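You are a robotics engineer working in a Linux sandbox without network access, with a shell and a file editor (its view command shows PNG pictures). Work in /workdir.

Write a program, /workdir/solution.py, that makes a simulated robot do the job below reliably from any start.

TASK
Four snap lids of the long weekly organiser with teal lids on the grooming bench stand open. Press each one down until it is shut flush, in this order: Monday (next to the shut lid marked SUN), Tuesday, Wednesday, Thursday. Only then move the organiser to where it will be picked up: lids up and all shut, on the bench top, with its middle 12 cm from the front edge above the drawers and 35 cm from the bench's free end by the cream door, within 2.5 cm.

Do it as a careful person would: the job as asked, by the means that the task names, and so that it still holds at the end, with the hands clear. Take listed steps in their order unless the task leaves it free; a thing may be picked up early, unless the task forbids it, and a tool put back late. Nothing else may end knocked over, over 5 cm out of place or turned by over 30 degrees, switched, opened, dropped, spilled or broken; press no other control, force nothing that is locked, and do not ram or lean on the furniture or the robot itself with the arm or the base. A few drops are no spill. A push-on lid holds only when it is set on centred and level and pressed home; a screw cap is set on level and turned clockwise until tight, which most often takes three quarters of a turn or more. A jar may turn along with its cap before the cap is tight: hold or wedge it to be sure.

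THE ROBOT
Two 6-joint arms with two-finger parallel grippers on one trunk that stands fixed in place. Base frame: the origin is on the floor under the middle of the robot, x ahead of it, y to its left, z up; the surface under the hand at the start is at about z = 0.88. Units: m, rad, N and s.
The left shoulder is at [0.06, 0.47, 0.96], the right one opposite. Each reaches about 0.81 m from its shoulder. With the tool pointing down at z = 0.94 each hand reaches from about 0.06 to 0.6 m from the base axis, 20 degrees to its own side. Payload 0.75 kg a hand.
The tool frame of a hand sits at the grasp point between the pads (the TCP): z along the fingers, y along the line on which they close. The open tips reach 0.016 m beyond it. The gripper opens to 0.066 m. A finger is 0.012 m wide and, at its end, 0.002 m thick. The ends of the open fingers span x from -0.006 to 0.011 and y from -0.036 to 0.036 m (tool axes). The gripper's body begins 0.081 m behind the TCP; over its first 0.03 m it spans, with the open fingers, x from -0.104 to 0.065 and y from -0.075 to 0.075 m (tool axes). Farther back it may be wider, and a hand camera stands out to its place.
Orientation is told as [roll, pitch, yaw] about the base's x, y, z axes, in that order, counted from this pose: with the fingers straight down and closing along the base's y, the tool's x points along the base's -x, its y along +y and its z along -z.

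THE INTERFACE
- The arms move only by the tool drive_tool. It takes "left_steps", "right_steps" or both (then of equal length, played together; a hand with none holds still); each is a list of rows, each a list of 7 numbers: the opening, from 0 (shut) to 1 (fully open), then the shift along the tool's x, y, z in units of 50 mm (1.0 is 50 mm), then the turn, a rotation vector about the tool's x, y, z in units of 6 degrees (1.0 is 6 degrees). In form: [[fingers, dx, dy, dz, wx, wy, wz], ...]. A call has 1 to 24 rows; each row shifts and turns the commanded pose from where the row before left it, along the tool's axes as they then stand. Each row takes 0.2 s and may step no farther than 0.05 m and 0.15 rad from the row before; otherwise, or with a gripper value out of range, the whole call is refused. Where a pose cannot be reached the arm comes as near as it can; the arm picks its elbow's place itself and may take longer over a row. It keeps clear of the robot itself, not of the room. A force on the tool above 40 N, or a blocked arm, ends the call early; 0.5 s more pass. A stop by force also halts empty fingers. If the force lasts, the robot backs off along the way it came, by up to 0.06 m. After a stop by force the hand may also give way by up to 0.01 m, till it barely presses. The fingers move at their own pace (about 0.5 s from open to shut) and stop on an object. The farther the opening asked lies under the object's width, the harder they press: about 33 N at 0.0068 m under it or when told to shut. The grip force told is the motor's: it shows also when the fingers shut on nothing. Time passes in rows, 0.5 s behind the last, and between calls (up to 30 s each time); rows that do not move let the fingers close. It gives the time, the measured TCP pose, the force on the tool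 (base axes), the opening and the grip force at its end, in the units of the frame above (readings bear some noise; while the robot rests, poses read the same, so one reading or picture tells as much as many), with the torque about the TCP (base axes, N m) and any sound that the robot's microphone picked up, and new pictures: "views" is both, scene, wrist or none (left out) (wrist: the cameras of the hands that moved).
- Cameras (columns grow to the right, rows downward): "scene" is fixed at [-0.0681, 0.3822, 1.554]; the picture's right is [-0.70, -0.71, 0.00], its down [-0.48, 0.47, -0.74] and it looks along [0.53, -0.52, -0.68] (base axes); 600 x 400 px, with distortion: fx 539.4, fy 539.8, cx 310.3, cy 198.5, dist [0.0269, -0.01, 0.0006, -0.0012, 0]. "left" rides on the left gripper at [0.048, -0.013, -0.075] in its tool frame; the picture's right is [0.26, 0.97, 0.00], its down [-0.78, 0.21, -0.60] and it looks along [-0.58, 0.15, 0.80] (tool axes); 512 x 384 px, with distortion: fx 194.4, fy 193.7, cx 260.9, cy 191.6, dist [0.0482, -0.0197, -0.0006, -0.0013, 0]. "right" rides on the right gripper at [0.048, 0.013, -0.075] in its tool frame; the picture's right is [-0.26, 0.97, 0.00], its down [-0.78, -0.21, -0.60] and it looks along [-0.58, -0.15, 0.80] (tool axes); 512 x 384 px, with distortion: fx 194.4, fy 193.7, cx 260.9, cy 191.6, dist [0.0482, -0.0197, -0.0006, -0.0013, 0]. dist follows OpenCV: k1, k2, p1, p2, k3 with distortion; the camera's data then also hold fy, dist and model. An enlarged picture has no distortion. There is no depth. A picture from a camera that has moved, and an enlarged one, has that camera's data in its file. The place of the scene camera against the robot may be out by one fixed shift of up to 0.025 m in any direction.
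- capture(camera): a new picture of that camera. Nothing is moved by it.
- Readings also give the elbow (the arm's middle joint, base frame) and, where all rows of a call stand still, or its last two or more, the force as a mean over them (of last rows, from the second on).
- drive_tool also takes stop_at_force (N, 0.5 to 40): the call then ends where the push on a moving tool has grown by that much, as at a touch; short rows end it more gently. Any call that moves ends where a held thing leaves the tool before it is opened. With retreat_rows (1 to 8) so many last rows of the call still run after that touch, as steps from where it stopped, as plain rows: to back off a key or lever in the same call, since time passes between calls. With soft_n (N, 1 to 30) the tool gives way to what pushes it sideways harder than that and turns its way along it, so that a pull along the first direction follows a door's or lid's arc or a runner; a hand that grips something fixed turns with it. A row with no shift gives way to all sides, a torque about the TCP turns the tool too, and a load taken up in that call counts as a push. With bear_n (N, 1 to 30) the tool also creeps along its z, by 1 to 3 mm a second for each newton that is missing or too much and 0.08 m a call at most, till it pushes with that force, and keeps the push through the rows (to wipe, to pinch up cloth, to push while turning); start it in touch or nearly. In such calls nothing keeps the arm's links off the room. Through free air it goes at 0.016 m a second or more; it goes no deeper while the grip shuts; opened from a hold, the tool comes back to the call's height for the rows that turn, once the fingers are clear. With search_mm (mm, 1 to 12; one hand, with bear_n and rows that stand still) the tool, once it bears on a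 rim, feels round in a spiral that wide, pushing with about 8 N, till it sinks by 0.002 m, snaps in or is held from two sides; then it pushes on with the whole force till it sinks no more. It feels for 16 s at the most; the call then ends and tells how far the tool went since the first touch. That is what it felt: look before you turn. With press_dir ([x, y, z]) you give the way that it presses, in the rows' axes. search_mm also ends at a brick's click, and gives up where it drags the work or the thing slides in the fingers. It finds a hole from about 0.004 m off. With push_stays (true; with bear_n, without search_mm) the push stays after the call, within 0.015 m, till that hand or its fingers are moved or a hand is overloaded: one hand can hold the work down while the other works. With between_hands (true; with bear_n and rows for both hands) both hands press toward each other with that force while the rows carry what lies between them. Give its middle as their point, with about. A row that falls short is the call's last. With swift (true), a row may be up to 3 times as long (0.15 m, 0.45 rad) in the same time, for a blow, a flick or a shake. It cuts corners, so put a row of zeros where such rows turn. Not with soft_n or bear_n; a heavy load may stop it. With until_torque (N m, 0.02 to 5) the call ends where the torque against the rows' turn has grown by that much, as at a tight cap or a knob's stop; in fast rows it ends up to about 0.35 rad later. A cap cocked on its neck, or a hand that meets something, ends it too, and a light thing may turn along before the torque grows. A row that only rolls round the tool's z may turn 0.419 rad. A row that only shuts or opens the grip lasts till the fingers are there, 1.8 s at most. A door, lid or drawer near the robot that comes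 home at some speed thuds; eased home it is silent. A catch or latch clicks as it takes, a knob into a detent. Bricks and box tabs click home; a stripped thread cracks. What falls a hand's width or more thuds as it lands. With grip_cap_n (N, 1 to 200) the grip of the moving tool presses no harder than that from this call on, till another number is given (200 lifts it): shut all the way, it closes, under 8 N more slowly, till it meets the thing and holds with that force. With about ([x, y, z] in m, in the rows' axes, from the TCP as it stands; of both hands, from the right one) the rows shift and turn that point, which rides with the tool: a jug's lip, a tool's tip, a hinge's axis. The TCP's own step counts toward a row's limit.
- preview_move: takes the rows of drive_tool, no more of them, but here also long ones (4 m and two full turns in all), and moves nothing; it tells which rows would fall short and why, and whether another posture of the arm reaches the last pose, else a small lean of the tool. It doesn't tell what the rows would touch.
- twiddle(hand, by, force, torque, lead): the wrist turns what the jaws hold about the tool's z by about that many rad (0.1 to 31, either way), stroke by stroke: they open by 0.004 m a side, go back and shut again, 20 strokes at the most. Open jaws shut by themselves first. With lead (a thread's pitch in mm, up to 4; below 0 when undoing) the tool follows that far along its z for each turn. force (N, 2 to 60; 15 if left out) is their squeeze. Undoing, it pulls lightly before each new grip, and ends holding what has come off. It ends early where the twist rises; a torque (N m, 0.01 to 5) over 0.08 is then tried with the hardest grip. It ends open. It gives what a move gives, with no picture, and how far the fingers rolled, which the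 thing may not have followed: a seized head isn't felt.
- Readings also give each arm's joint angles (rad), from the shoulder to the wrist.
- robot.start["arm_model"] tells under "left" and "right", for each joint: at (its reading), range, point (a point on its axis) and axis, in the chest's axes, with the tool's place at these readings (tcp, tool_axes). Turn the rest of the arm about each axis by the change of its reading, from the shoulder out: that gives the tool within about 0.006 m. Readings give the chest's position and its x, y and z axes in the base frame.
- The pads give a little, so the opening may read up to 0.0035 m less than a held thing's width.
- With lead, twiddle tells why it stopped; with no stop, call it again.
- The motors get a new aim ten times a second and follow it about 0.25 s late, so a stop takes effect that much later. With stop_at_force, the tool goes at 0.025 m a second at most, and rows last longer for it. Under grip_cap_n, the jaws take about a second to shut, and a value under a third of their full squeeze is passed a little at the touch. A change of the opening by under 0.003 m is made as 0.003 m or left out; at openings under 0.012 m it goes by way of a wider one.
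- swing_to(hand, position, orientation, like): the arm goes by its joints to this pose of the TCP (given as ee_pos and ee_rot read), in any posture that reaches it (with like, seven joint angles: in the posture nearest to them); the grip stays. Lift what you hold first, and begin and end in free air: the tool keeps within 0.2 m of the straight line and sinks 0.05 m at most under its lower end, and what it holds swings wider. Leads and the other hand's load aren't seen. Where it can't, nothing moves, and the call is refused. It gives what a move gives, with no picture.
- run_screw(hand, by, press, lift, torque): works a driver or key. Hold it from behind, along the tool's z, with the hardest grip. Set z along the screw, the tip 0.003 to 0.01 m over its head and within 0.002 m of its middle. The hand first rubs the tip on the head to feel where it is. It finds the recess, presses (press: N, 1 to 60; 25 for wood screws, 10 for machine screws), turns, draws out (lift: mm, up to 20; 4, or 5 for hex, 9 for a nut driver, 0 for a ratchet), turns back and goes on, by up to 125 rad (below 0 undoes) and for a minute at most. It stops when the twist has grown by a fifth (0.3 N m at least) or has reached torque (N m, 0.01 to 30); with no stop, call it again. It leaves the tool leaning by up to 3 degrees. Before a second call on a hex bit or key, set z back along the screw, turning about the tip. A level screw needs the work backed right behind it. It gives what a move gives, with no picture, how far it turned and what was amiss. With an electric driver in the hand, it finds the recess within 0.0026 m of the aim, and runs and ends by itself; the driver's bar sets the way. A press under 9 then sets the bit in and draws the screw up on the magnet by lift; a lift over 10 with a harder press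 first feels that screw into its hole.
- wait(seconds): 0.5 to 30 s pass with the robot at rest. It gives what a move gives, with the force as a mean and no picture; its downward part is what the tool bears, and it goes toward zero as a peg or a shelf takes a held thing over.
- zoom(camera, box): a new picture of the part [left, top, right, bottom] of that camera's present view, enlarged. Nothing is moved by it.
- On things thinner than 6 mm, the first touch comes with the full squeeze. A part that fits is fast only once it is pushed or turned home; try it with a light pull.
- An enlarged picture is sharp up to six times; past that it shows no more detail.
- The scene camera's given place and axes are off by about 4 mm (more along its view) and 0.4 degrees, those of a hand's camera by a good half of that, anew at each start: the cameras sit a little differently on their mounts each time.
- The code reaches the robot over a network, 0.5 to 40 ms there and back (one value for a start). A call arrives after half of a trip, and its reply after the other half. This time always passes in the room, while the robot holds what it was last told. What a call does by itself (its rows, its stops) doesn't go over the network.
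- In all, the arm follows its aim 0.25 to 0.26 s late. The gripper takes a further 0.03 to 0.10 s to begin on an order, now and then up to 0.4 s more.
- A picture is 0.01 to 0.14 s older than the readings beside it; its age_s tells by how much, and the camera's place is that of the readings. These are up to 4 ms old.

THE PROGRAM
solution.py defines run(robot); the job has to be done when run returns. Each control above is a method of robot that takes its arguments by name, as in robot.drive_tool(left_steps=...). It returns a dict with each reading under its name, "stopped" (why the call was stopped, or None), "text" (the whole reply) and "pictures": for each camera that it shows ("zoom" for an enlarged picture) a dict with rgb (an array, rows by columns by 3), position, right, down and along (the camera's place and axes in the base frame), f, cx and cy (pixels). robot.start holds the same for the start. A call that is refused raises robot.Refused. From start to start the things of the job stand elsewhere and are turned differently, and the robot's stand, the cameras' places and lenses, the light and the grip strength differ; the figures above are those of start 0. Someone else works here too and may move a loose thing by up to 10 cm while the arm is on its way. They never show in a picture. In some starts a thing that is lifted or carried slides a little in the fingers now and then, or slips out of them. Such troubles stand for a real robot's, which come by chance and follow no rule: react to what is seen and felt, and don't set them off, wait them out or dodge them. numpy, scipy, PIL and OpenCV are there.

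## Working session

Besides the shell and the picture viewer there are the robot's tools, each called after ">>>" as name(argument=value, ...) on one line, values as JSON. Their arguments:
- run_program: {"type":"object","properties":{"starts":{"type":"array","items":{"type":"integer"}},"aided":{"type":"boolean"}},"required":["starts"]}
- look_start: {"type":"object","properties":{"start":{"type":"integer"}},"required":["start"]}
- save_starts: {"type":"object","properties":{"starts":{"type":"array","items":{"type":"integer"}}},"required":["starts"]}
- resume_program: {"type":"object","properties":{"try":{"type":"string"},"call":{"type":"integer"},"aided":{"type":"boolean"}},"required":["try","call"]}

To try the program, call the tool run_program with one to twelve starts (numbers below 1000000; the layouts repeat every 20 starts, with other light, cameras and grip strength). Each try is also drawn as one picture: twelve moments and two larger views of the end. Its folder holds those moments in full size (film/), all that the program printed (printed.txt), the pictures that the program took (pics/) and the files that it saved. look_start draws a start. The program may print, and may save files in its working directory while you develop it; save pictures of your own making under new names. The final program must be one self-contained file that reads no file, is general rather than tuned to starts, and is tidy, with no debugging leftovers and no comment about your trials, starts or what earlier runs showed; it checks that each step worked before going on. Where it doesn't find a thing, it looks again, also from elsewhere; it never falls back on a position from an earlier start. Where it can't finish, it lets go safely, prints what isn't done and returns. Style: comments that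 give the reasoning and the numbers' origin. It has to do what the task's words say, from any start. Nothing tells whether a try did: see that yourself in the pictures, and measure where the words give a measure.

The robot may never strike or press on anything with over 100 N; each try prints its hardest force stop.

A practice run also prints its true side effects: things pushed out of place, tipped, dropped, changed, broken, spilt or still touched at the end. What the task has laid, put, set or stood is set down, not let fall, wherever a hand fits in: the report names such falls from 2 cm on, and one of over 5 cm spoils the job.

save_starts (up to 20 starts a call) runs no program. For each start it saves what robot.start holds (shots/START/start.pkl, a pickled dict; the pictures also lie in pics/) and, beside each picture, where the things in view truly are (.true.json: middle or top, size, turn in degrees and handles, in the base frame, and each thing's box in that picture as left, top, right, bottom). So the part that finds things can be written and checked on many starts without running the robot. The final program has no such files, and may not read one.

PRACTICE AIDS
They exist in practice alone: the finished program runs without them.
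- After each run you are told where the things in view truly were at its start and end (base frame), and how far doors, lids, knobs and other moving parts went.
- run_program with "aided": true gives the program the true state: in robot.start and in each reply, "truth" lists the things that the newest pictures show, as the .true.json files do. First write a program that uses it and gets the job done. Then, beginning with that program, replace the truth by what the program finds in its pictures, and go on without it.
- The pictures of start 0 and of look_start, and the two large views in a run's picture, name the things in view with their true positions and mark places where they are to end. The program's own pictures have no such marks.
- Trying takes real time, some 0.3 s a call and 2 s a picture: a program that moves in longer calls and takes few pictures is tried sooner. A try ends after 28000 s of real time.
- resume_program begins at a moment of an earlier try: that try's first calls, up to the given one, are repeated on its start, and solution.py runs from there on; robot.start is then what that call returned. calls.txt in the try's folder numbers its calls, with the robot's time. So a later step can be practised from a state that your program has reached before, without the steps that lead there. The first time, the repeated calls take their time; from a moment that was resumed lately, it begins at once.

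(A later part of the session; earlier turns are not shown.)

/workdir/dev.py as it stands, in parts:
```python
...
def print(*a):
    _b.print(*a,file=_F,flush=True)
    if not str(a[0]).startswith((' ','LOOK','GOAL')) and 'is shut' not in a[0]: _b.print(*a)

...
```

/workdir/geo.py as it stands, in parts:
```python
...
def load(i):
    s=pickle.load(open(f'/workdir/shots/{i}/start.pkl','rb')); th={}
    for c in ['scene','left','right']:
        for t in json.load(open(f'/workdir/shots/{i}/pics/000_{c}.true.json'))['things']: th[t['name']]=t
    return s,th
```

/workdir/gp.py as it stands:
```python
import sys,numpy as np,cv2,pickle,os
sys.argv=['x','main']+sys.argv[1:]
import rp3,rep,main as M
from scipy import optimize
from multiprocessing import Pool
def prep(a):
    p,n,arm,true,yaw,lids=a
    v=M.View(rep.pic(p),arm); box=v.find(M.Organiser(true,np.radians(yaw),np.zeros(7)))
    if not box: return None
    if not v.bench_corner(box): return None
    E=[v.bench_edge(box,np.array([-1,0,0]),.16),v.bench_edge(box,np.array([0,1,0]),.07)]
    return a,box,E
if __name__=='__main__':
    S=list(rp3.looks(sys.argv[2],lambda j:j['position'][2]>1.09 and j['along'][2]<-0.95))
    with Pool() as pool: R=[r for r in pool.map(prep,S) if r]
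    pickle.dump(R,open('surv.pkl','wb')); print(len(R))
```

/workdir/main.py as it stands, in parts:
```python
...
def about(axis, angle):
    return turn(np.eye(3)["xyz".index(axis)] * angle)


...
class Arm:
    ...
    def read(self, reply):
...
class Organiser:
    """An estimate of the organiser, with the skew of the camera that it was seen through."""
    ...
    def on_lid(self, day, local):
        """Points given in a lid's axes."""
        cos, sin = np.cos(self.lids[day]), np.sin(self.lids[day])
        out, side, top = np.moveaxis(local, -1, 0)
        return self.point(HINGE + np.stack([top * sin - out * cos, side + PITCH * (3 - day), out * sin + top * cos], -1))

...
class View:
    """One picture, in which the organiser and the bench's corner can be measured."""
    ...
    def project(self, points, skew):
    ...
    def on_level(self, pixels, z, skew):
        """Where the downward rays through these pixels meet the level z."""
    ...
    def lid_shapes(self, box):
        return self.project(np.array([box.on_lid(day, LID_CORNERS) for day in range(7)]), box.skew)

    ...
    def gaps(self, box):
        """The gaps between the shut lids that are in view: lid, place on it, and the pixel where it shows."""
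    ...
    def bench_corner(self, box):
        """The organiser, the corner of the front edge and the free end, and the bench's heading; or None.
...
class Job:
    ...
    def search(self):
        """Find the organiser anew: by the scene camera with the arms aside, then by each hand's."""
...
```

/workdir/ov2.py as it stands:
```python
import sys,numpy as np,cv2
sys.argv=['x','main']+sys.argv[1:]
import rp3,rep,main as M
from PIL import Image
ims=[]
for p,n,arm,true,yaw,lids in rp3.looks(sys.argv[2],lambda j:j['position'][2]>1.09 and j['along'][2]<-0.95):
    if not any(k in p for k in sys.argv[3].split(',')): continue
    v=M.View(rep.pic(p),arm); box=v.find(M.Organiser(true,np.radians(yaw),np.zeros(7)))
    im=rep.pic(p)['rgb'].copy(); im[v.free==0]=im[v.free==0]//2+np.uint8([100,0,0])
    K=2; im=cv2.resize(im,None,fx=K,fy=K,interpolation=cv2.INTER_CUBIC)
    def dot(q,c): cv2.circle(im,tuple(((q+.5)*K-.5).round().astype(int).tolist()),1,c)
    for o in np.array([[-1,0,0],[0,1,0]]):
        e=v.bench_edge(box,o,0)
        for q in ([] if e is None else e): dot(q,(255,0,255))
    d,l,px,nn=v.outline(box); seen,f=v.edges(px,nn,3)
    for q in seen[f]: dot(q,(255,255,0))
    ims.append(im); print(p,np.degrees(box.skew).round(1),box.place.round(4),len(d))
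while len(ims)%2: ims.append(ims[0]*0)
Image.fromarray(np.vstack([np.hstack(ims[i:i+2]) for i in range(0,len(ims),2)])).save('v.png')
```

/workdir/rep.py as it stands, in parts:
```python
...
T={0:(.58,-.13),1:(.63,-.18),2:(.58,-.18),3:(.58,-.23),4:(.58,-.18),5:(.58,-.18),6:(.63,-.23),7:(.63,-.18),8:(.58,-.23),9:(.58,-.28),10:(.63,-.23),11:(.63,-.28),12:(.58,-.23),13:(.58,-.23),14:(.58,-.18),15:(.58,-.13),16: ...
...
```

```bash
cd /workdir && python summ.py 015; for n in 700; do echo == $n; grep -E '^(LOOK|GOAL| SHOVE|  PRESS|  CORNER|[A-Z][a-z]+day)|FAIL' runs/015_start$n/dev.txt | sed -e 's/lids \[[^]]*\]//' -e 's/np.float64//' -e 's/array//g' | tr -s ' ' | cut -c1-150; done
```

```text
700 end [0. 0.]  0.0 [ surveyerr [[-0.0, 43.0], [-0.0, -1.0], [0.0, -4.0]] press ['3/21', '1/12', '2/18', '2/17'] moved [[-56.0, 57.0, '28'], [19.0, -191.0, '0'], [5.0, -42.0, '0']] FAIL 0 SEARCH 4 nocorner 5 looks 33
703 end [4. 0.]  0.0 [ surveyerr [[1.0, -1.0], [-1.0, 43.0], [0.0, -0.0], [-0.0, 0.0]] press ['1/13', '2/16', '2/18', '1/16'] moved [[-44.0, -71.0, '0'], [-24.0, -77.0, '-31'], [27.0, 139.0, '3'], [-2.0, -63.0, '0']] FAIL 0 SEARCH 0 nocorner 6 looks 35
707 end [ 5. -1.]  -1.0  surveyerr [[-2.0, -1.0], [1.0, -3.0]] press ['9/20', '2/14', '1/11', '6/18'] moved [[-17.0, 17.0, '20'], [-19.0, -179.0, '-1']] FAIL 0 SEARCH 0 nocorner 0 looks 17
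711 end [ 1. -6.]  -1.0  surveyerr [[-0.0, -8.0], [-1.0, -2.0]] press ['2/19', '2/17', '3/21', '2/19'] moved [[48.0, -71.0, '-26'], [-75.0, -38.0, '-1']] FAIL 0 SEARCH 1 nocorner 3 looks 21
712 end [-4. -1.]  0.0 [ surveyerr [[2.0, -1.0], [1.0, -1.0], [-0.0, -2.0]] press ['5/22', '6/26', '3/22', '2/20'] moved [[-64.0, -64.0, '1'], [1.0, -63.0, '0']] FAIL 0 SEARCH 0 nocorner 0 looks 19
718 end [0. 0.]  0.0 [ surveyerr [[1.0, 1.0], [1.0, 2.0]] press ['4/25', '0/14', '0/15', '0/17'] moved [[-69.0, -70.0, '20'], [28.0, -81.0, '0']] FAIL 0 SEARCH 0 nocorner 0 looks 19
== 700
LOOK l t7.8 lean 30 d [-3.4 0.4 -0.5] -0.3 skew [ 4.7 -2.6 -3.6] TRUE [0.399 0.08 0.88 ] 0 tilt 0 [75. 75. 75. 75.] 
 PRESS steps 3 F [ 2.8 -1.6 21.3] drift [ 2.1 -1. -3. ] click True tip [-10.2 62.7 27.8]
LOOK l t20.8 lean 30 d [-1.4 0.4 1. ] 0.4 skew [ 4.8 -3.6 -3.6] TRUE [0.4 0.078 0.88 ] 0 tilt 0 [-0. 75. 75. 75.] 
Monday is shut
 SHOVE begin
LOOK r t41.6 lean 25 d [-4.1 -8.2 2.7] 0.3 skew [-0.4 -0.4 0. ] TRUE [0.4 0.078 0.88 ] 0 tilt 0 [-0. 75. 75. 75.] SEARCHED
LOOK r t57.8 lean 25 d [-4.2 -8.2 2.7] 0.3 skew [-0.4 -0.3 0. ] TRUE [0.4 0.078 0.88 ] 0 tilt 0 [-0. 75. 75. 75.] SEARCHED
LOOK r t74.0 lean 25 d [-4.3 -8.5 2.6] 0.3 skew [-0.4 -0.3 0. ] TRUE [0.4 0.078 0.88 ] 0 tilt 0 [-0. 75. 75. 75.] SEARCHED
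LOOK r t90.3 lean 25 d [-4.3 -8.4 2.4] 0.3 skew [-0.4 -0.3 0. ] TRUE [0.4 0.078 0.88 ] 0 tilt 0 [-0. 75. 75. 75.] SEARCHED
LOOK r t98.4 lean 25 d [1.7 5.5 5. ] 0.2 skew [-1.9 -1.6 1.9] TRUE [0.4 0.078 0.88 ] 0 tilt 0 [-0. 75. 75. 75.] 
LOOK r t100.1 lean 25 d [1.5 5.4 5.4] 0.3 skew [-1. -1.4 1.9] TRUE [0.4 0.078 0.88 ] 0 tilt 0 [-0. 75. 75. 75.] 
 SHOVE end
LOOK l t130.2 lean 30 d [-2.4 1.1 -0.4] -0.3 skew [ 5.2 -3.3 -3.6] TRUE [0.344 0.135 0.88 ] 28 tilt 0 [-0. 75. 75. 75.] 
LOOK l t133.7 lean 30 d [-3.5 0.6 -0.6] -0.3 skew [ 5. -3.5 -3.5] TRUE [0.344 0.135 0.88 ] 28 tilt 0 [-0. 75. 75. 75.] 
 PRESS steps 1 F [-0.2 -0.9 11.8] drift [ 0.2 -0.3 -2.2] click True tip [-27.1 20.9 26.3]
LOOK l t145.0 lean 30 d [-3.1 1.1 -0.5] -0.2 skew [ 5.1 -3.7 -3.5] TRUE [0.344 0.135 0.88 ] 28 tilt 0 [-0. 0. 75. 75.] 
Tuesday is shut
LOOK l t146.9 lean 30 d [-3. 1.1 -0.5] -0.4 skew [ 5.1 -3.5 -3.5] TRUE [0.344 0.135 0.88 ] 28 tilt 0 [-0. 0. 75. 75.] 
 PRESS steps 2 F [ 2.2 -6.2 17.7] drift [ 1.4 -0.8 -2.6] click True tip [-11.4 -7.8 25.8]
LOOK l t159.1 lean 30 d [-2.5 0.3 -0.4] -0.3 skew [ 5. -3.7 -3.5] TRUE [0.345 0.135 0.88 ] 28 tilt 0 [-0. -0. -0. 75.] 
Wednesday is shut
LOOK l t161.1 lean 30 d [-1.7 -0. -0.4] -0.5 skew [ 4.9 -3.7 -3.5] TRUE [0.345 0.135 0.88 ] 28 tilt 0 [-0. -0. -0. 75.] 
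 PRESS steps 2 F [ 0.9 -5.5 17.1] drift [ 1. -0.7 -1.5] click True tip [ 3.1 -36.2 25.8]
LOOK l t173.3 lean 30 d [-1.4 0.6 -0.5] 0.5 skew [ 4.8 -3.8 -3.5] TRUE [0.346 0.133 0.88 ] 27 tilt 0 [-0. -0. -0. -0.] 
Thursday is shut
LOOK r t187.8 lean 45 d [-1.3 8.3 1. ] 0.5 skew [-1.4 -1. 1.3] TRUE [0.346 0.133 0.88 ] 27 tilt 0 [-0. -0. -0. -0.] 
 CORNER None [87, 19]
LOOK r t189.9 lean 45 d [-2. 5.7 0.6] 0.4 skew [-1.8 -0.7 1.3] TRUE [0.346 0.133 0.88 ] 27 tilt 0 [-0. -0. -0. -0.] 
 CORNER None [77, 0]
LOOK r t191.8 lean 45 d [-3. 6.3 1.1] 0.3 skew [-2.1 0. 1.3] TRUE [0.346 0.133 0.88 ] 27 tilt 0 [-0. -0. -0. -0.] 
 CORNER None [90, 15]
LOOK r t193.7 lean 45 d [-3.9 4. 0.1] 0.3 skew [-2.2 0.2 1.3] TRUE [0.346 0.133 0.88 ] 27 tilt 0 [-0. -0. -0. -0.] 
 CORNER None [74, 0]
LOOK r t196.2 lean 45 d [10.8 0.7 8.7] 1.0 skew [-2. -3.7 1.3] TRUE [0.346 0.133 0.88 ] 27 tilt 0 [-0. -0. -0. -0.] 
 CORNER (([0.247, 0.288, 0.887]), (0.2), ([-2.8, -0.9, 1.3])) [74, 26]
LOOK r t198.5 lean 45 d [-0.8 4.5 -1.2] 0.7 skew [-2.6 -0.9 1.3] TRUE [0.346 0.133 0.88 ] 27 tilt 0 [-0. -0. -0. -0.] 
 CORNER None [90, 17]
LOOK r t200.6 lean 45 d [7.6 7.7 9.3] 0.9 skew [-0.6 -3.2 1.3] TRUE [0.346 0.133 0.88 ] 27 tilt 0 [-0. -0. -0. -0.] 
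 CORNER (([0.248, 0.297, 0.888]), (0.0), ([-1.8, -1.1, 1.3])) [67, 22]
GOAL [ 0.3685 -0.0553 0.888 ] 0.0 rel [ 23.9 -190.3]
LOOK l t216.9 lean 30 d [-0.1 0.4 5.4] 0.4 skew [ 3.5 -2.6 -5.1] TRUE [0.346 0.133 0.88 ] 27 tilt 0 [-0. -0. -0. -0.] 
LOOK r t249.1 lean 30 d [-4.4 4.1 -0.6] 0.1 skew [-2.4 -3. -0. ] TRUE [ 0.365 -0.058 0.88 ] 0 tilt 0 [-0. -0. -0. -0.] 
LOOK r t256.3 lean 45 d [11.7 0.4 10.9] 0.1 skew [-2.1 -3.5 1.6] TRUE [ 0.365 -0.058 0.88 ] 0 tilt 0 [-0. -0. -0. -0.] 
 CORNER (([0.252, 0.251, 0.889]), (0.1), ([-1.6, -0.9, 1.6])) [119, 32]
LOOK r t258.7 lean 45 d [ 1.8 -2.6 10.1] 0.0 skew [-2.9 -0.6 1.6] TRUE [ 0.365 -0.058 0.88 ] 0 tilt 0 [-0. -0. -0. -0.] 
 CORNER (([0.252, 0.252, 0.888]), (-0.1), ([-1.5, -0.6, 1.6])) [115, 28]
GOAL [ 0.3715 -0.0984 0.8879] -0.1 rel [ 4.7 -42.8]
LOOK r t261.5 lean 20 d [0.4 4.9 4.1] 0.2 skew [-1.5 -0.1 1.7] TRUE [ 0.365 -0.058 0.88 ] 0 tilt 0 [-0. -0. -0. -0.] 
LOOK r t263.3 lean 20 d [0.4 4.1 4. ] 0.1 skew [-1.8 0. 1.7] TRUE [ 0.365 -0.058 0.88 ] 0 tilt 0 [-0. -0. -0. -0.] 
LOOK r t265.8 lean 20 d [0.9 4.1 4.2] 0.1 skew [-1.7 -0.1 1.7] TRUE [ 0.365 -0.058 0.88 ] 0 tilt 0 [-0. -0. -0. -0.] 
LOOK r t268.1 lean 20 d [0.2 4.4 4.1] 0.1 skew [-1.7 0.1 1.7] TRUE [ 0.365 -0.058 0.88 ] 0 tilt 0 [-0. -0. -0. -0.] 
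LOOK r t291.6 lean 30 d [-3.9 4.7 -0.5] 0.1 skew [-2.3 -3.3 0.2] TRUE [ 0.37 -0.1 0.88] 0 tilt 0 [-0. -0. -0. -0.] 
LOOK r t298.8 lean 45 d [ 6.9 -2.1 11.2] 0.1 skew [-2.7 -2.1 1.8] TRUE [ 0.37 -0.1 0.88] 0 tilt 0 [-0. -0. -0. -0.] 
 CORNER (([0.252, 0.245, 0.889]), (-0.1), ([-2.2, -0.5, 1.8])) [132, 30]
LOOK r t301.0 lean 45 d [ 3.2 -5.7 12.8] 0.0 skew [-3.8 -1.1 1.8] TRUE [ 0.37 -0.1 0.88] 0 tilt 0 [-0. -0. -0. -0.] 
 CORNER (([0.253, 0.249, 0.889]), (-0.1), ([-1.7, -0.7, 1.8])) [123, 31]
GOAL [ 0.3723 -0.1022 0.8885] -0.1 rel [ 0.2 -3.8]
```

```bash
cd /workdir && awk '/t258.7/,/t291.6/' runs/015_start700/dev.txt | grep -v CORNER | sed -e 's/lids \[[^]]*\]//' | tr -s ' ' | cut -c1-140 | head -24; for n in 703 711; do echo == $n; grep -E '^(LOOK.*(lean 45|SEARCH)|GOAL| SHOVE|  CORNER)|FAIL' runs/015_start$n/dev.txt | sed -e 's/lids \[[^]]*\]//' -e 's/np.float64//' -e 's/array//g' -e 's/tilt.*\]//' | tr -s ' ' | cut -c1-130; done;  OMP_NUM_THREADS=1 python rp3.py main '015_*' '[(0,0)]'
```

```text
LOOK r t258.7 lean 45 d [ 1.8 -2.6 10.1] 0.0 skew [-2.9 -0.6 1.6] TRUE [ 0.365 -0.058 0.88 ] 0 tilt 0 [-0. -0. -0. -0.] 
GOAL [ 0.3715 -0.0984 0.8879] -0.1 rel [ 4.7 -42.8]
 mv r t260.8 [ 0.364 -0.056 0.955] err [ 3.4 -0.3 7.6] F [-13. -11.8 -4.5] op 0.066 
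LOOK r t261.5 lean 20 d [0.4 4.9 4.1] 0.2 skew [-1.5 -0.1 1.7] TRUE [ 0.365 -0.058 0.88 ] 0 tilt 0 [-0. -0. -0. -0.] 
 mv r t262.6 [ 0.362 -0.053 0.951] err [-4.8 -0.1 -4.7] F [2.7 2.5 6.5] op 0.066 
LOOK r t263.3 lean 20 d [0.4 4.1 4. ] 0.1 skew [-1.8 0. 1.7] TRUE [ 0.365 -0.058 0.88 ] 0 tilt 0 [-0. -0. -0. -0.] 
 mv r t264.3 [ 0.357 -0.053 0.951] err [1.1 1.6 2.9] F [-1. -2.2 -7.6] op 0.066 
 mv r t265.0 [ 0.362 -0.054 0.951] err [-1.4 -1.6 -6.2] F [11.1 14.2 1.4] op 0.066 
LOOK r t265.8 lean 20 d [0.9 4.1 4.2] 0.1 skew [-1.7 -0.1 1.7] TRUE [ 0.365 -0.058 0.88 ] 0 tilt 0 [-0. -0. -0. -0.] 
 mv r t266.7 [ 0.361 -0.056 0.951] err [2. 0.5 0.1] F [-0.6 0.8 -8.6] op 0.066 
 mv r t267.4 [ 0.363 -0.054 0.951] err [-0.1 1.4 2. ] F [ 3.9 3.5 -4.6] op 0.066 
LOOK r t268.1 lean 20 d [0.2 4.4 4.1] 0.1 skew [-1.7 0.1 1.7] TRUE [ 0.365 -0.058 0.88 ] 0 tilt 0 [-0. -0. -0. -0.] 
 mv r t269.6 [ 0.362 -0.054 0.926] err [-3.1 1.3 0.1] F [2.2 1.7 5.9] op 0.066 
 mv r t271.7 [ 0.362 -0.054 0.891] err [-0.2 0.3 -0.7] F [1.2 1.8 6.2] op 0.066 
 mv r t275.4 [ 0.362 -0.054 0.901] err [-0.2 1.7 -2.5] F [ 0. -0.7 -10.1] op 0.048 
 HELD [0.365, -0.056, 0.899] yaw -90.0 tilt 1 tip [ 0.3621 -0.0519 0.8986] sun [0.361, 0.04, 0.911] sat [0.362, -0.152, 0.913]
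 mv r t276.1 [ 0.367 -0.054 0.901] err [-0. -0.8 0.9] F [-1.5 0.9 -9.6] op 0.048 
 HELD [0.37, -0.058, 0.902] yaw -90.0 tilt 0 tip [ 0.367 -0.0544 0.902 ] sun [0.367, 0.038, 0.915] sat [0.367, -0.154, 0.915]
 mv r t277.7 [ 0.367 -0.096 0.901] err [-0.6 -0.7 -0.8] F [12.5 13.4 -1.4] op 0.048 
 HELD [0.369, -0.101, 0.901] yaw -90.0 tilt 0 tip [ 0.3663 -0.0971 0.9002] sun [0.366, -0.005, 0.913] sat [0.366, -0.197, 0.914]
 mv r t278.8 [ 0.366 -0.097 0.893] err [-0.5 -0.6 1.2] F [1.9 2.4 6.3] op 0.048 
 HELD [0.368, -0.102, 0.895] yaw -90.0 tilt 1 tip [ 0.3658 -0.0977 0.8942] sun [0.365, -0.006, 0.908] sat [0.365, -0.198, 0.908]
 nudge [ 0.366 -0.0973 0.8913] [2.1 2.2 6.3]
 nudge [ 0.3665 -0.0969 0.8903] [2.2 1.8 9. ]
== 703
LOOK r t70.3 lean 45 d [9.5 2.3 1.5] 0.4 skew [-0.5 -0.3 -0.2] TRUE [ 0.417 -0.128 0.88 ] 1 
 CORNER (([0.253, 0.153, 0.879]), (0.2), ([ 0.1, 1.4, -0.2])) [111, 42]
LOOK r t72.4 lean 45 d [4.8 0.1 1.5] 0.5 skew [-1. 0.8 -0.2] TRUE [ 0.417 -0.128 0.88 ] 1 
 CORNER (([0.252, 0.152, 0.879]), (0.3), ([ 0.2, 1.6, -0.2])) [89, 45]
GOAL [ 0.3739 -0.1968 0.8793] 0.3 rel [-45.6 -73.4]
 SHOVE begin
 SHOVE end
LOOK r t130.4 lean 45 d [30.7 27.8 0.3] 0.4 skew [-0.9 -1.4 0.2] TRUE [ 0.349 -0.276 0.88 ] -31 
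 CORNER None [129, 26]
LOOK r t132.8 lean 45 d [10.2 3.2 -1.2] 0.4 skew [ 0.2 -0.6 0.2] TRUE [ 0.349 -0.276 0.88 ] -31 
 CORNER (([0.256, 0.099, 0.891]), (-0.8), ([-3.9, 2.8, 0.2])) [127, 31]
LOOK r t134.8 lean 45 d [13. 13.3 -0.8] 0.7 skew [-2.3 2.1 0.2] TRUE [ 0.349 -0.276 0.88 ] -31 
 CORNER None [141, 35]
LOOK r t136.8 lean 45 d [ 3.1 -2.9 -0.3] 0.6 skew [-1.1 1.4 0.2] TRUE [ 0.349 -0.276 0.88 ] -31 
 CORNER None [130, 0]
LOOK r t139.0 lean 45 d [ 7.5 5.5 -2.5] 0.4 skew [0.9 0.3 0.2] TRUE [ 0.349 -0.276 0.88 ] -31 
 CORNER (([0.242, 0.226, 0.879]), (2.3), ([6.3, 0.3, 0.2])) [134, 37]
LOOK r t141.2 lean 45 d [ 9.2 7.5 -6.1] 0.5 skew [0.8 0.3 0.2] TRUE [ 0.349 -0.276 0.88 ] -31 
 CORNER (([0.249, 0.15 , 0.879]), (0.7), ([-0.3, 1.7, 0.2])) [144, 34]
LOOK r t143.6 lean 45 d [21.8 29.4 -2.9] 0.6 skew [-0.4 1. 0.2] TRUE [ 0.349 -0.276 0.88 ] -31 
 CORNER None [150, 31]
LOOK r t145.9 lean 45 d [ 6.8 4.1 -2.8] 0.5 skew [0.6 0.6 0.2] TRUE [ 0.349 -0.276 0.88 ] -31 
 CORNER (([0.244, 0.203, 0.874]), (1.7), ([4.3, 0.9, 0.2])) [129, 30]
LOOK r t147.9 lean 45 d [ 7.9 11.2 -6. ] 0.3 skew [2.3 0.4 0.2] TRUE [ 0.349 -0.276 0.88 ] -31 
 CORNER None [139, 0]
LOOK r t150.0 lean 45 d [ 7. 3.4 -1.9] 0.4 skew [0.6 0.2 0.2] TRUE [ 0.349 -0.276 0.88 ] -31 
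 CORNER None [126, 0]
LOOK r t152.2 lean 45 d [ 9.4 7.2 -3.2] 0.4 skew [ 1.1 -0.1 0.2] TRUE [ 0.349 -0.276 0.88 ] -31 
 CORNER (([0.243, 0.213, 0.88 ]), (2.2), ([5.5, 0.5, 0.2])) [136, 35]
GOAL [ 0.3756 -0.1352 0.8799] 2.2 rel [ 20.2 119.3]
LOOK r t192.7 lean 45 d [ 8.3 6.5 -0.4] 0.4 skew [ 0.6 0.1 -0.3] TRUE [ 0.376 -0.137 0.88 ] 3 
 CORNER (([0.252, 0.155, 0.879]), (0.2), ([ 0.3, 1.5, -0.3])) [122, 34]
LOOK r t194.9 lean 45 d [3.3 0.6 1. ] 0.5 skew [-0.8 1.6 -0.3] TRUE [ 0.376 -0.137 0.88 ] 3 
 CORNER (([0.251, 0.153, 0.879]), (0.3), ([ 0.2, 1.8, -0.3])) [112, 34]
GOAL [ 0.3732 -0.1959 0.8791] 0.3 rel [ -5.7 -63.1]
LOOK r t229.4 lean 45 d [ 9.5 -1.2 2.5] -0.2 skew [-1.1 -0.1 -0.2] TRUE [ 0.374 -0.2 0.88 ] 0 
 CORNER (([0.252, 0.154, 0.879]), (0.3), ([ 0.3, 1.5, -0.2])) [135, 32]
LOOK r t231.7 lean 45 d [ 7. -1.3 2.4] -0.1 skew [-1.1 0.4 -0.2] TRUE [ 0.374 -0.2 0.88 ] 0 
 CORNER (([0.252, 0.153, 0.879]), (0.3), ([ 0.3, 1.6, -0.2])) [126, 34]
GOAL [ 0.3733 -0.1962 0.879 ] 0.3 rel [-4.2 0.2]
== 711
 SHOVE begin
 SHOVE end
LOOK r t41.1 lean 30 d [-0.5 6.6 -0.4] 1.0 skew [-0.4 0.2 0. ] TRUE [ 0.491 -0.218 0.88 ] -26 SEARCHED
LOOK r t106.9 lean 45 d [ 8.2 -2.8 -1.7] 0.9 skew [-0.4 -2.4 0.9] TRUE [ 0.496 -0.218 0.88 ] -24 
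 CORNER None [97, 50]
LOOK r t108.9 lean 45 d [ 7.5 1. -1.7] 0.8 skew [ 0.4 -2.6 0.9] TRUE [ 0.496 -0.218 0.88 ] -24 
 CORNER None [69, 45]
LOOK r t110.8 lean 45 d [ 9.5 2. -2.7] 0.7 skew [ 0.8 -2.8 0.9] TRUE [ 0.496 -0.218 0.88 ] -24 
 CORNER (([0.294, 0.146, 0.881]), (5.0), ([ 7.7, -3.6, 0.9])) [76, 48]
LOOK r t112.7 lean 45 d [11.1 9.8 -6.1] 0.5 skew [ 3.1 -3.5 0.9] TRUE [ 0.496 -0.218 0.88 ] -24 
 CORNER None [99, 31]
LOOK r t114.9 lean 45 d [13.3 8.8 -4.7] 0.6 skew [ 2.3 -3.5 0.9] TRUE [ 0.496 -0.218 0.88 ] -24 
 CORNER (([0.3 , 0.094, 0.884]), (1.1), ([ 0.7, -0.3, 0.9])) [57, 48]
LOOK r t117.0 lean 45 d [18.2 3.5 -1.5] 0.4 skew [ 0.9 -4. 0.9] TRUE [ 0.496 -0.218 0.88 ] -24 
 CORNER (([0.29 , 0.079, 0.885]), (-0.6), ([-2.4, 2.3, 0.9])) [78, 53]
LOOK r t120.3 lean 45 d [-5.4 -7.6 -5.5] 1.3 skew [-1.3 1.2 0.9] TRUE [ 0.496 -0.218 0.88 ] -24 
 CORNER (([0.293, 0.093, 0.879]), (1.0), ([-0.1, 0. , 0.9])) [84, 50]
GOAL [ 0.4189 -0.2577 0.8789] 1.0 rel [-76.4 -39.9]
LOOK r t157.8 lean 45 d [ 7. -6.3 3.5] 0.9 skew [-1.2 -2.1 0.2] TRUE [ 0.421 -0.256 0.88 ] -1 
 CORNER (([0.296, 0.094, 0.88 ]), (0.6), ([ 0.1, -0.1, 0.2])) [137, 35]
LOOK r t160.0 lean 45 d [ 6.3 -2.7 3.2] 1.0 skew [-0.5 -2.3 0.2] TRUE [ 0.421 -0.256 0.88 ] -1 
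 CORNER (([0.295, 0.101, 0.88 ]), (0.8), ([ 0.7, -0.2, 0.2])) [126, 35]
GOAL [ 0.4195 -0.2498 0.8797] 0.8 rel [-1.7 4.1]
49
(0, 0) fail 15 mean [ 0.5  1.  -1.5 -0.9 -0.3  0.5] sd [ 2.6 15.5  1.4  2.1  5.   1. ] max [12.4 58.   6.4  6.9 11.4  5.1]
015_start700/pics/146_right.png [nan nan]
015_start700/pics/148_right.png [nan nan]
015_start700/pics/150_right.png [nan nan]
015_start700/pics/152_right.png [nan nan]
015_start700/pics/157_right.png [nan nan]
015_start703/pics/119_right.png [nan nan]
015_start703/pics/121_right.png [  2. -44.]
015_start703/pics/123_right.png [nan nan]
015_start703/pics/125_right.png [nan nan]
015_start703/pics/128_right.png [-1. 58.]
015_start703/pics/132_right.png [nan nan]
015_start703/pics/134_right.png [-2. 40.]
015_start703/pics/137_right.png [nan nan]
015_start703/pics/139_right.png [nan nan]
015_start703/pics/141_right.png [nan nan]
015_start711/pics/095_right.png [nan nan]
015_start711/pics/097_right.png [nan nan]
015_start711/pics/099_right.png [12. 31.]
015_start711/pics/101_right.png [nan nan]
015_start711/pics/104_right.png [ 4. -6.]
015_start711/pics/106_right.png [ -6. -13.]
```

```bash
cd /workdir && sed -i 's/K=2; im=cv2.resize/K=2; im=cv2.resize/; s/Image.fromarray(np.vstack(\[np.hstack(ims\[i:i+2\]) for i in range(0,len(ims),2)\])).save/Image.fromarray(np.vstack([np.hstack(ims[i:i+2]) for i in range(0,len(ims),2)])).resize((1400,525*len(ims)\/\/2)).save/' ov2.py && sed -i 's/^    ims.append(im); print/    for q in v.gaps(box)[2]: cv2.circle(im,tuple(((q+.5)*K-.5).round().astype(int).tolist()),3,(255,0,0))\n    ims.append(im); print/' ov2.py && python ov2.py '015_*' 't700/pics/154,t703/pics/121,t703/pics/128,t711/pics/099'
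```

```text
runs/015_start703/pics/121_right.png [ 0.2 -0.6  0.2] [ 0.3592 -0.2728  0.8788] 78
runs/015_start703/pics/128_right.png [0.9 0.3 0.2] [ 0.3565 -0.2705  0.8775] 76
runs/015_start711/pics/099_right.png [ 0.8 -2.8  0.9] [ 0.5055 -0.216   0.8773] 67
```

View /workdir/v.png

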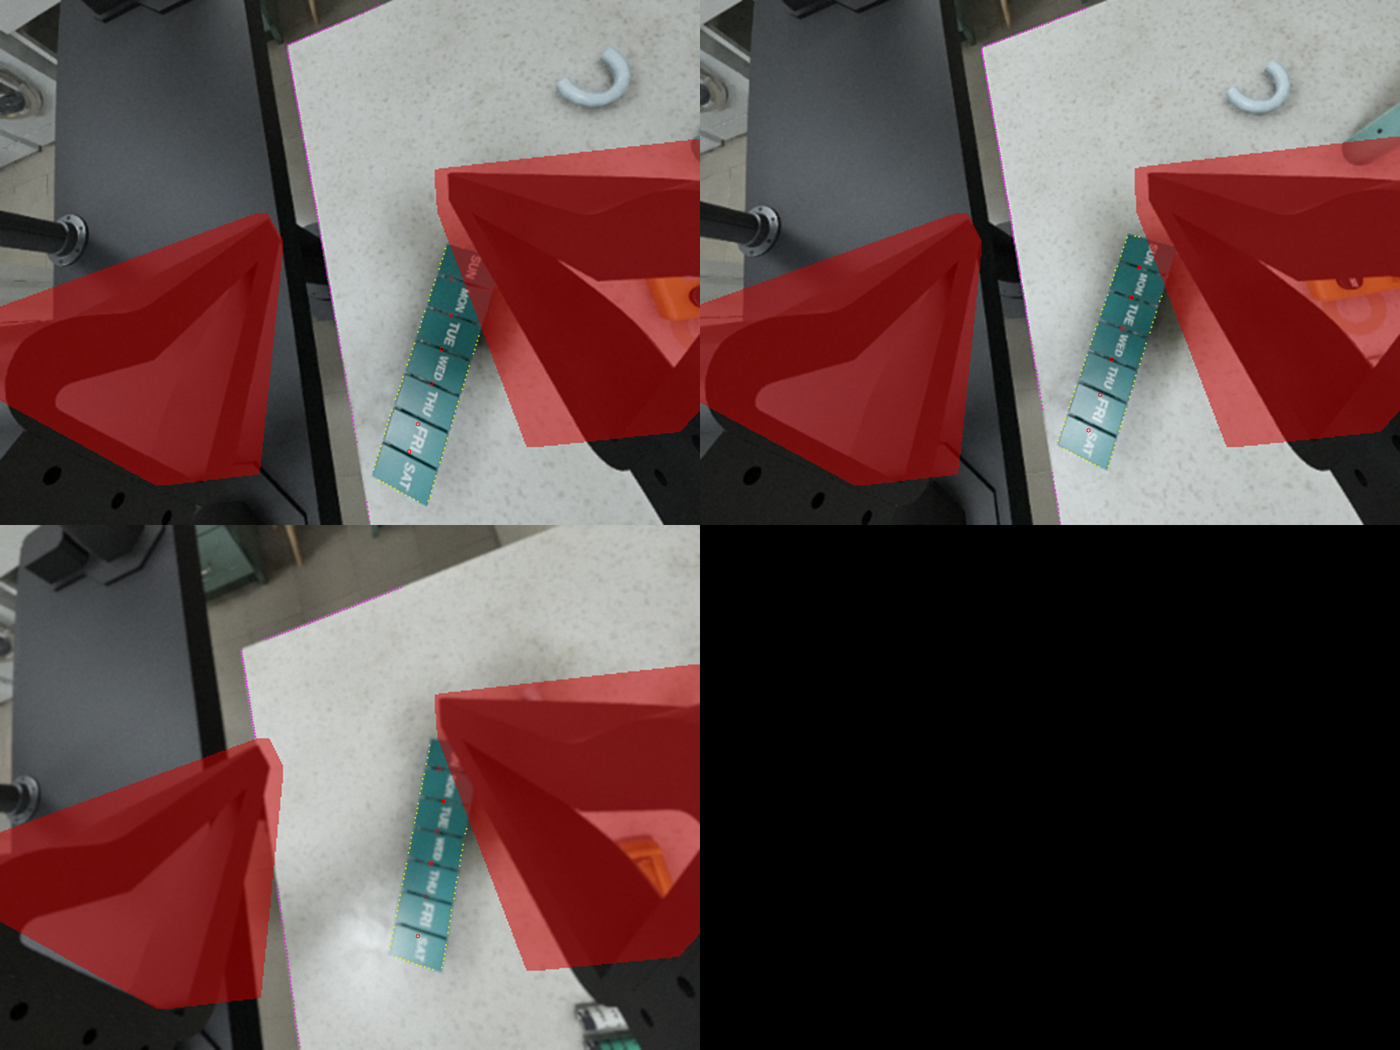

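```bash
cd /workdir && sed -i 's/    if not v.bench_corner(box): return None\n//' gp.py && python - <<'E'
s=open('gp.py').read()
s=s.replace("    if not v.bench_corner(box): return None\n","").replace("    return a,box,E","    if any(e is None for e in E): return None\n    return a,box,E")
open('gp.py','w').write(s)
E
OMP_NUM_THREADS=1 python gp.py '011_*,012_*,014_*,015_*'
cat > gp3.py <<'E'
import sys,numpy as np,cv2,pickle
import rep,main as M
from main import *
R=pickle.load(open('surv.pkl','rb'))
def fit(v,box,edges,G):
    def unpack(x): return Organiser(x[:3],x[3],box.lids,[x[4],x[5],box.skew[2]])
    def off(x): return [((v.on_level(p,x[2],unpack(x).skew)-[*x[6:8],0])@about('z',x[8]))[:,a] for a,p in enumerate(edges)]
    days,loc,seen=G
    def go(x):
        b=unpack(x); return (v.project(b.on_lid(days,loc),b.skew)-seen)@way
    way=seen[0]-seen[-1]; way/=np.linalg.norm(way)
    def mis(x): return np.r_[(v.lid_shapes(unpack(x))-shapes).ravel()/3,np.concatenate(off(x))/0.002,(x[4:6]-v.skew[:2])/v.tilt_sd,go(x)/.2]
    shapes=v.lid_shapes(box)
    x=optimize.least_squares(mis,np.r_[box.place,box.yaw,box.skew[:2],box.place[:2],0]).x
    return unpack(x),np.r_[x[6:8],x[2]],x[8],go(x)
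cf=[0,.3,.5,.7,1]
out={c:[] for c in cf}
for (p,n,arm,true,yaw,lids),box,E in R:
    pic=rep.pic(p); v=View(pic,arm); teal=v.teal.copy()
    image = cv2.GaussianBlur(pic["rgb"].astype(np.float32), (0, 0), 0.7); grey=image.mean(2)
    pale = (grey >= np.percentile(grey, 75)) & (np.ptp(image, axis=2) < 0.3 * grey); r,g,b=np.moveaxis(image/np.median(image[pale],0),2,0)
    if len(v.gaps(box)[0])<5: print(p,'few'); continue
    for c in cf:
        v.teal=(g+b)/2-c*r; G=v.gaps(box)
        bb,cor,h,res=fit(v,box,E,G)
        gt=np.r_[np.array(rep.T[n%20])+[-.21,.03],.88]; gg=cor+about('z',h)@[.12,-.35,0]
        out[c].append([*(((gg-bb.place)-(gt-true))[:2]*1e3),res.std()])
    if max(abs(out[c][-1][1]) for c in cf)>5.5 or max(out[c][-1][2] for c in cf)>.17: print(p[5:],len(G[0]),*[f"{out[c][-1][1]:.0f}/{out[c][-1][2]:.2f}" for c in cf])
for c in cf:
    a=np.array(out[c]); print(c,np.median(a,0).round(2),a.std(0).round(2),np.percentile(np.abs(a),90,0).round(2),np.abs(a).max(0).round(2))
E
OMP_NUM_THREADS=1 python gp3.py
```

```text
134
011_start10/pics/068_right.png 6 -1/0.18 -1/0.14 -0/0.13 -1/0.09 -0/0.04
011_start4/pics/191_right.png 6 -3/0.19 -3/0.13 -1/0.12 -1/0.13 -0/0.10
011_start4/pics/219_right.png 6 2/0.24 1/0.20 1/0.19 0/0.17 0/0.11
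011_start7/pics/122_right.png 6 -6/0.06 -5/0.05 -5/0.05 -4/0.04 -0/0.05
012_start28/pics/128_right.png 5 -20/0.16 -19/0.16 -19/0.16 -18/0.16 -15/0.17
014_start424/pics/108_right.png 6 -10/0.07 -9/0.04 -7/0.03 -5/0.04 -3/0.06
runs/015_start700/pics/146_right.png few
runs/015_start700/pics/148_right.png few
runs/015_start700/pics/150_right.png few
runs/015_start700/pics/157_right.png few
015_start700/pics/230_right.png 6 -3/0.05 -3/0.06 -4/0.07 -5/0.06 -6/0.05
runs/015_start703/pics/119_right.png few
015_start703/pics/121_right.png 6 -15/0.29 -10/0.19 -7/0.14 -5/0.07 -38/1.77
015_start703/pics/123_right.png 5 -24/0.18 -53/0.96 -25/0.18 -24/0.18 -24/0.18
015_start703/pics/128_right.png 6 -9/0.14 -6/0.12 -3/0.10 -3/0.09 76/0.65
015_start703/pics/130_right.png 6 -5/0.13 20/0.15 10/0.10 7/0.08 -4/0.45
015_start703/pics/132_right.png 5 3/0.09 5/0.08 5/0.08 7/0.05 7/0.06
015_start703/pics/134_right.png 6 -7/0.13 -5/0.13 -3/0.11 -1/0.06 25/0.30
runs/015_start703/pics/141_right.png few
015_start711/pics/097_right.png 5 3/0.08 3/0.08 2/0.09 4/0.08 9/0.11
015_start711/pics/099_right.png 6 -3/0.14 -2/0.12 -2/0.10 -1/0.06 31/0.86
runs/015_start711/pics/101_right.png few
015_start711/pics/104_right.png 6 -2/0.05 -2/0.06 -2/0.05 -2/0.05 -7/0.32
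015_start711/pics/106_right.png 6 -4/0.07 -3/0.05 -3/0.04 -2/0.03 -12/0.38
015_start711/pics/110_right.png 6 -6/0.09 -6/0.06 -5/0.07 -4/0.08 -5/0.17
0 [ 0.97 -2.17  0.06] [2.39 3.35 0.04] [3.38 4.26 0.13] [15.15 24.22  0.29]
0.3 [ 0.96 -2.15  0.06] [2.34 5.43 0.09] [3.32 3.92 0.12] [13.69 52.77  0.96]
0.5 [ 0.88 -1.65  0.06] [2.41 3.17 0.03] [3.29 3.53 0.11] [15.14 24.61  0.19]
0.7 [ 0.93 -1.64  0.06] [2.4  3.03 0.03] [3.38 3.4  0.1 ] [15.15 24.22  0.18]
1 [ 0.78 -0.92  0.06] [2.7  8.99 0.18] [3.68 4.56 0.12] [15.15 75.71  1.77]
```

```bash
cd /workdir && python - <<'E'
import glob,re,numpy as np
A=[];H=[]
for f in sorted(glob.glob('runs/01[1245]_*/dev.txt')):
    L=open(f).read().split('\n')
    def e(l): return [float(x) for x in re.search(r'err \[(.*?)\]',l)[1].split()]
    for i,l in enumerate(L):
        if 'HELD' in l and 'HELD' not in L[i-2] and L[i-2].startswith('    mv') and L[i-3].startswith('    mv') and L[i-4].startswith('LOOK'):
            n=1; j=i-5
            while j>0 and not L[j].startswith(('GOAL',' SHOVE')): n+=L[j].startswith('LOOK'); j-=1
            A.append(e(L[i-3])+e(L[i-2])+[n])
A=np.array(A); np.set_printoptions(suppress=True,linewidth=150)
print(len(A),'sd',A.std(0).round(1),'max',np.abs(A).max(0)); print(np.bincount(A[:,6].astype(int))); print(A[A[:,6]>1])
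E
grep -n -B3 'SEARCHED' runs/015_start711/dev.txt | cut -c1-200; grep -h SEARCHED runs/01[124]_*/dev.txt | cut -c1-200; ls runs/015_start700/pics | sed -n 20,60p | grep png | tr '\n' ' '
```

```text
49 sd [2.8 2.2 1.8 1.1 1.  1.4 0.9] max [14.9 11.9  5.9  5.1  4.1  4.8  6. ]
[ 0 18 28  1  1  0  1]
[[ -0.6   0.5  -1.7  -0.4   0.5  -1.1   2. ]
 [  0.4  -1.1  -1.4  -0.2   0.   -0.    2. ]
 [  0.6  -1.8   2.   -0.4   0.6   1.2   2. ]
 [ -0.8   0.2  -1.   -0.1   0.2   1.5   2. ]
 [ -1.7   1.    2.8  -0.4   0.2   0.5   2. ]
 [  1.3  -1.    0.   -0.3   0.8   0.4   2. ]
 [ -0.3   1.1   0.6  -1.    0.4   0.2   2. ]
 [ -0.5  -0.8  -1.3  -0.4  -1.   -0.3   2. ]
 [ -1.9  -0.2   0.2   0.2   1.3   0.1   2. ]
 [  0.4   1.1  -1.7   0.9  -0.4  -0.4   2. ]
 [ -0.8   0.8  -0.4   0.5  -0.4  -1.    2. ]
 [  1.4  -0.2   0.8   0.8   0.9   1.    2. ]
 [  0.8  -1.5   1.6  -0.2  -0.7   2.    2. ]
 [ -1.1   0.1  -3.    0.6  -1.2   1.7   2. ]
 [  0.6  -0.3  -2.6  -0.3   0.9   2.4   2. ]
 [ -0.6  -0.3  -0.4   0.8   0.5  -0.8   2. ]
 [ -0.2  -0.5  -0.4   0.6   0.7   2.7   2. ]
 [ -0.2   0.5  -0.5   1.2  -0.7   1.2   2. ]
 [ -0.9   2.9   0.6  -0.4  -0.3   1.9   2. ]
 [  0.8  -0.    0.   -1.1   0.8   0.3   2. ]
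 [  0.5   1.3  -0.5   0.7   0.4  -0.1   2. ]
 [  0.7  -0.7  -0.8   0.4  -1.    1.4   2. ]
 [ -0.6  -1.1  -0.6   0.3   1.9  -0.8   2. ]
 [  0.5   0.   -0.7   0.7  -1.2   0.2   2. ]
 [-14.9  11.9   0.8   5.1  -4.1  -0.5   6. ]
 [ -3.1   1.3   0.1  -0.2   0.3  -0.7   4. ]
 [  0.5  -0.3   0.1   0.4  -0.8  -0.1   2. ]
 [  1.3   0.8   2.6   0.6   0.4   4.8   3. ]
 [  0.7  -1.4  -1.1   1.9  -0.6   2.1   2. ]
 [  0.8   0.4  -1.    0.6  -0.2   0.8   2. ]
 [ -1.2  -0.3   0.7   1.    0.    0.9   2. ]]
20- SHOVE end
21-    mv r t35.4 [ 0.417 -0.076  1.009] err [-0.3  0.8 -3.8] F [12.1 18.8  4.2] op 0.0 
22-    mv r t41.1 [ 0.28 -0.52  1.08] err [-0.6 -2.1  1.6] F [ 0.6 -1.8  8.4] op 0.0 
23:LOOK r t41.1 lean 30 d [-0.5  6.6 -0.4] 1.0 skew [-0.4  0.2  0. ] lids [ 0. 75. 75. 75. 75.  0.  0.] TRUE [ 0.491 -0.218  0.88 ] -26 tilt 0 [75. 75. 75. 75.] SEARCHED
LOOK r t89.5 lean 45 d [16.  -2.9  3.9] 0.4 skew [-0.6 -0.9  0. ] lids [ 0.   0.1  0.4  0.4  0.2  0.2 -0.1] TRUE [ 0.395 -0.012  0.88 ] 2 tilt 0 [-0. -0. -0. -0.] SEARCHED
LOOK r t142.4 lean 45 d [-27.8 -24.9 -26.2] 0.3 skew [0.3 0.2 0. ] lids [0.1 1.  1.3 1.1 1.1 1.1 0.2] TRUE [ 0.376 -0.196  0.88 ] 1 tilt 0 [-0. -0. -0. -0.] SEARCHED
033_scene.png 038_right.png 038_scene.png 044_scene.png 049_right.png 049_scene.png 055_scene.png 060_right.png 060_scene.png 066_scene.png 071_right.png 071_scene.png 073_right.png 079_right.png 082_right.png 084_right.png 086_right.png 098_left.png 102_left.png 102_scene.png 104_left.png 
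```

```bash
cd /workdir && awk '/t90.3 lean/,/SHOVE end/' runs/015_start700/dev.txt | sed -e 's/lids \[[^]]*\]//' | tr -s ' ' | cut -c1-140 | head -14; echo; awk '/GOAL \[ 0.3685/,/t249.1/' runs/015_start700/dev.txt | sed -e 's/lids \[[^]]*\]//' | tr -s ' ' | cut -c1-140 | head -20; python - <<'E'
from PIL import Image
import numpy as np
Image.fromarray(np.hstack([np.array(Image.open(f'/workdir/runs/015_start700/pics/{n}_right.png').convert('RGB')) for n in ('038','060','071')])).save('/workdir/v.png')
E
```

```text
LOOK r t90.3 lean 25 d [-4.3 -8.4 2.4] 0.3 skew [-0.4 -0.3 0. ] TRUE [0.4 0.078 0.88 ] 0 tilt 0 [-0. 75. 75. 75.] SEARCHED
 mv r t97.7 [ 0.393 -0.01 0.949] err [-1.3 -0.6 -1.5] F [3. 3.7 5.7] op 0.066 
LOOK r t98.4 lean 25 d [1.7 5.5 5. ] 0.2 skew [-1.9 -1.6 1.9] TRUE [0.4 0.078 0.88 ] 0 tilt 0 [-0. 75. 75. 75.] 
 mv r t99.4 [0.399 0.003 0.952] err [ 0.6 -0.4 2.1] F [-14.5 -15.7 -4.3] op 0.066 
LOOK r t100.1 lean 25 d [1.5 5.4 5.4] 0.3 skew [-1. -1.4 1.9] TRUE [0.4 0.078 0.88 ] 0 tilt 0 [-0. 75. 75. 75.] 
 mv r t101.7 [0.399 0.003 0.927] err [-14.9 11.9 0.8] F [2.9 2.8 6.4] op 0.066 
 mv r t104.0 [0.399 0.003 0.892] err [ 5.1 -4.1 -0.5] F [2.7 3.2 5.6] op 0.066 
 mv r t107.9 [0.399 0.003 0.902] err [-3.1 3.2 -3.7] F [-0.2 -0.5 -9.5] op 0.0484 
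 HELD [0.394, 0.086, 0.896] yaw -87.0 tilt 2 tip [0.3959 0.0065 0.8986] sun [0.386, 0.182, 0.905] sat [0.397, -0.009, 0.913]
 mv r t109.6 [0.408 0.008 0.902] err [ 8.1 -6.5 0. ] F [-19.1 -16.4 -2.3] op 0.048 
 HELD [0.382, 0.072, 0.898] yaw -63.0 tilt 4 tip [0.4159 0.0011 0.9024] sun [0.336, 0.157, 0.906] sat [0.422, -0.014, 0.916]
 mv r t111.6 [0.383 0.06 0.902] err [-5.2 2.9 0.1] F [-19.4 -23.9 -4.2] op 0.048 
 HELD [0.343, 0.132, 0.898] yaw -62.0 tilt 4 tip [0.3779 0.0627 0.9024] sun [0.295, 0.216, 0.906] sat [0.385, 0.047, 0.916]
 mv r t112.7 [0.378 0.063 0.894] err [-0.5 -0.4 -1.9] F [4.9 4.1 6.8] op 0.048 

GOAL [ 0.3685 -0.0553 0.888 ] 0.0 rel [ 23.9 -190.3]
 mv r t208.6 [ 0.28 -0.52 1.08] err [ 4.6 -6. 3.9] F [ 1. -0.5 -6.1] op 0.066 
 mv l t216.1 [0.342 0.134 0.955] err [-3. -1.5 1.3] F [ 0. -0.3 5.6] op 0.066 
LOOK l t216.9 lean 30 d [-0.1 0.4 5.4] 0.4 skew [ 3.5 -2.6 -5.1] TRUE [0.346 0.133 0.88 ] 27 tilt 0 [-0. -0. -0. -0.] 
 mv l t218.5 [0.343 0.132 0.927] err [-1.4 -1.5 0.7] F [2.1 0.4 6. ] op 0.066 
 mv l t220.7 [0.343 0.132 0.892] err [-0.1 0.1 0.4] F [ 1.2 -2.1 6.2] op 0.066 
 mv l t224.3 [0.343 0.132 0.902] err [ 0. -0.7 2.1] F [ -0.2 0.7 -11.5] op 0.0478 
 HELD [0.344, 0.13, 0.904] yaw -63.0 tilt 0 tip [0.3433 0.1314 0.9045] sun [0.297, 0.214, 0.917] sat [0.386, 0.044, 0.918]
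 mv l t226.1 [0.367 0.132 0.902] err [ 0.6 -0.4 0.4] F [-10.8 6.1 -0.9] op 0.0478 
 HELD [0.365, 0.13, 0.902] yaw -90.0 tilt 1 tip [0.3674 0.1317 0.9028] sun [0.362, 0.226, 0.913] sat [0.362, 0.034, 0.917]
 mv l t230.4 [ 0.367 -0.057 0.902] err [-0.1 1.5 -3.7] F [-11. 15.9 0.1] op 0.0478 
 HELD [0.366, -0.057, 0.896] yaw -89.0 tilt 1 tip [ 0.3667 -0.0554 0.8987] sun [0.362, 0.039, 0.908] sat [0.364, -0.153, 0.91]
 mv l t231.4 [ 0.367 -0.055 0.894] err [-1. -0.6 -0.6] F [ 3.7 -2.6 8. ] op 0.0478 
 HELD [0.365, -0.057, 0.891] yaw -90.0 tilt 0 tip [ 0.3657 -0.0559 0.8938] sun [0.361, 0.039, 0.904] sat [0.363, -0.153, 0.904]
 nudge [ 0.3662 -0.0566 0.8932] [ 2.4 -1.6 8.7]
 mv l t235.0 [ 0.367 -0.056 0.95 ] err [-1.2 -1.2 -6.5] F [ 0.4 -0.7 -8. ] op 0.0656 
 mv l t236.3 [ 0.366 -0.057 0.99 ] err [-0.4 -0.2 -0.1] F [ 0.6 -0.2 -7.5] op 0.0656 
 mv l t243.5 [0.28 0.52 1.08] err [-1.7 0.5 -0.3] F [-0.8 0.2 6. ] op 0.0656 
 mv r t248.3 [ 0.347 -0.054 1.013] err [ -8.4 -4.4 -12. ] F [0.4 3.9 6.2] op 0.0 
LOOK r t249.1 lean 30 d [-4.4 4.1 -0.6] 0.1 skew [-2.4 -3. -0. ] TRUE [ 0.365 -0.058 0.88 ] 0 tilt 0 [-0. -0. -0. -0.] 
```

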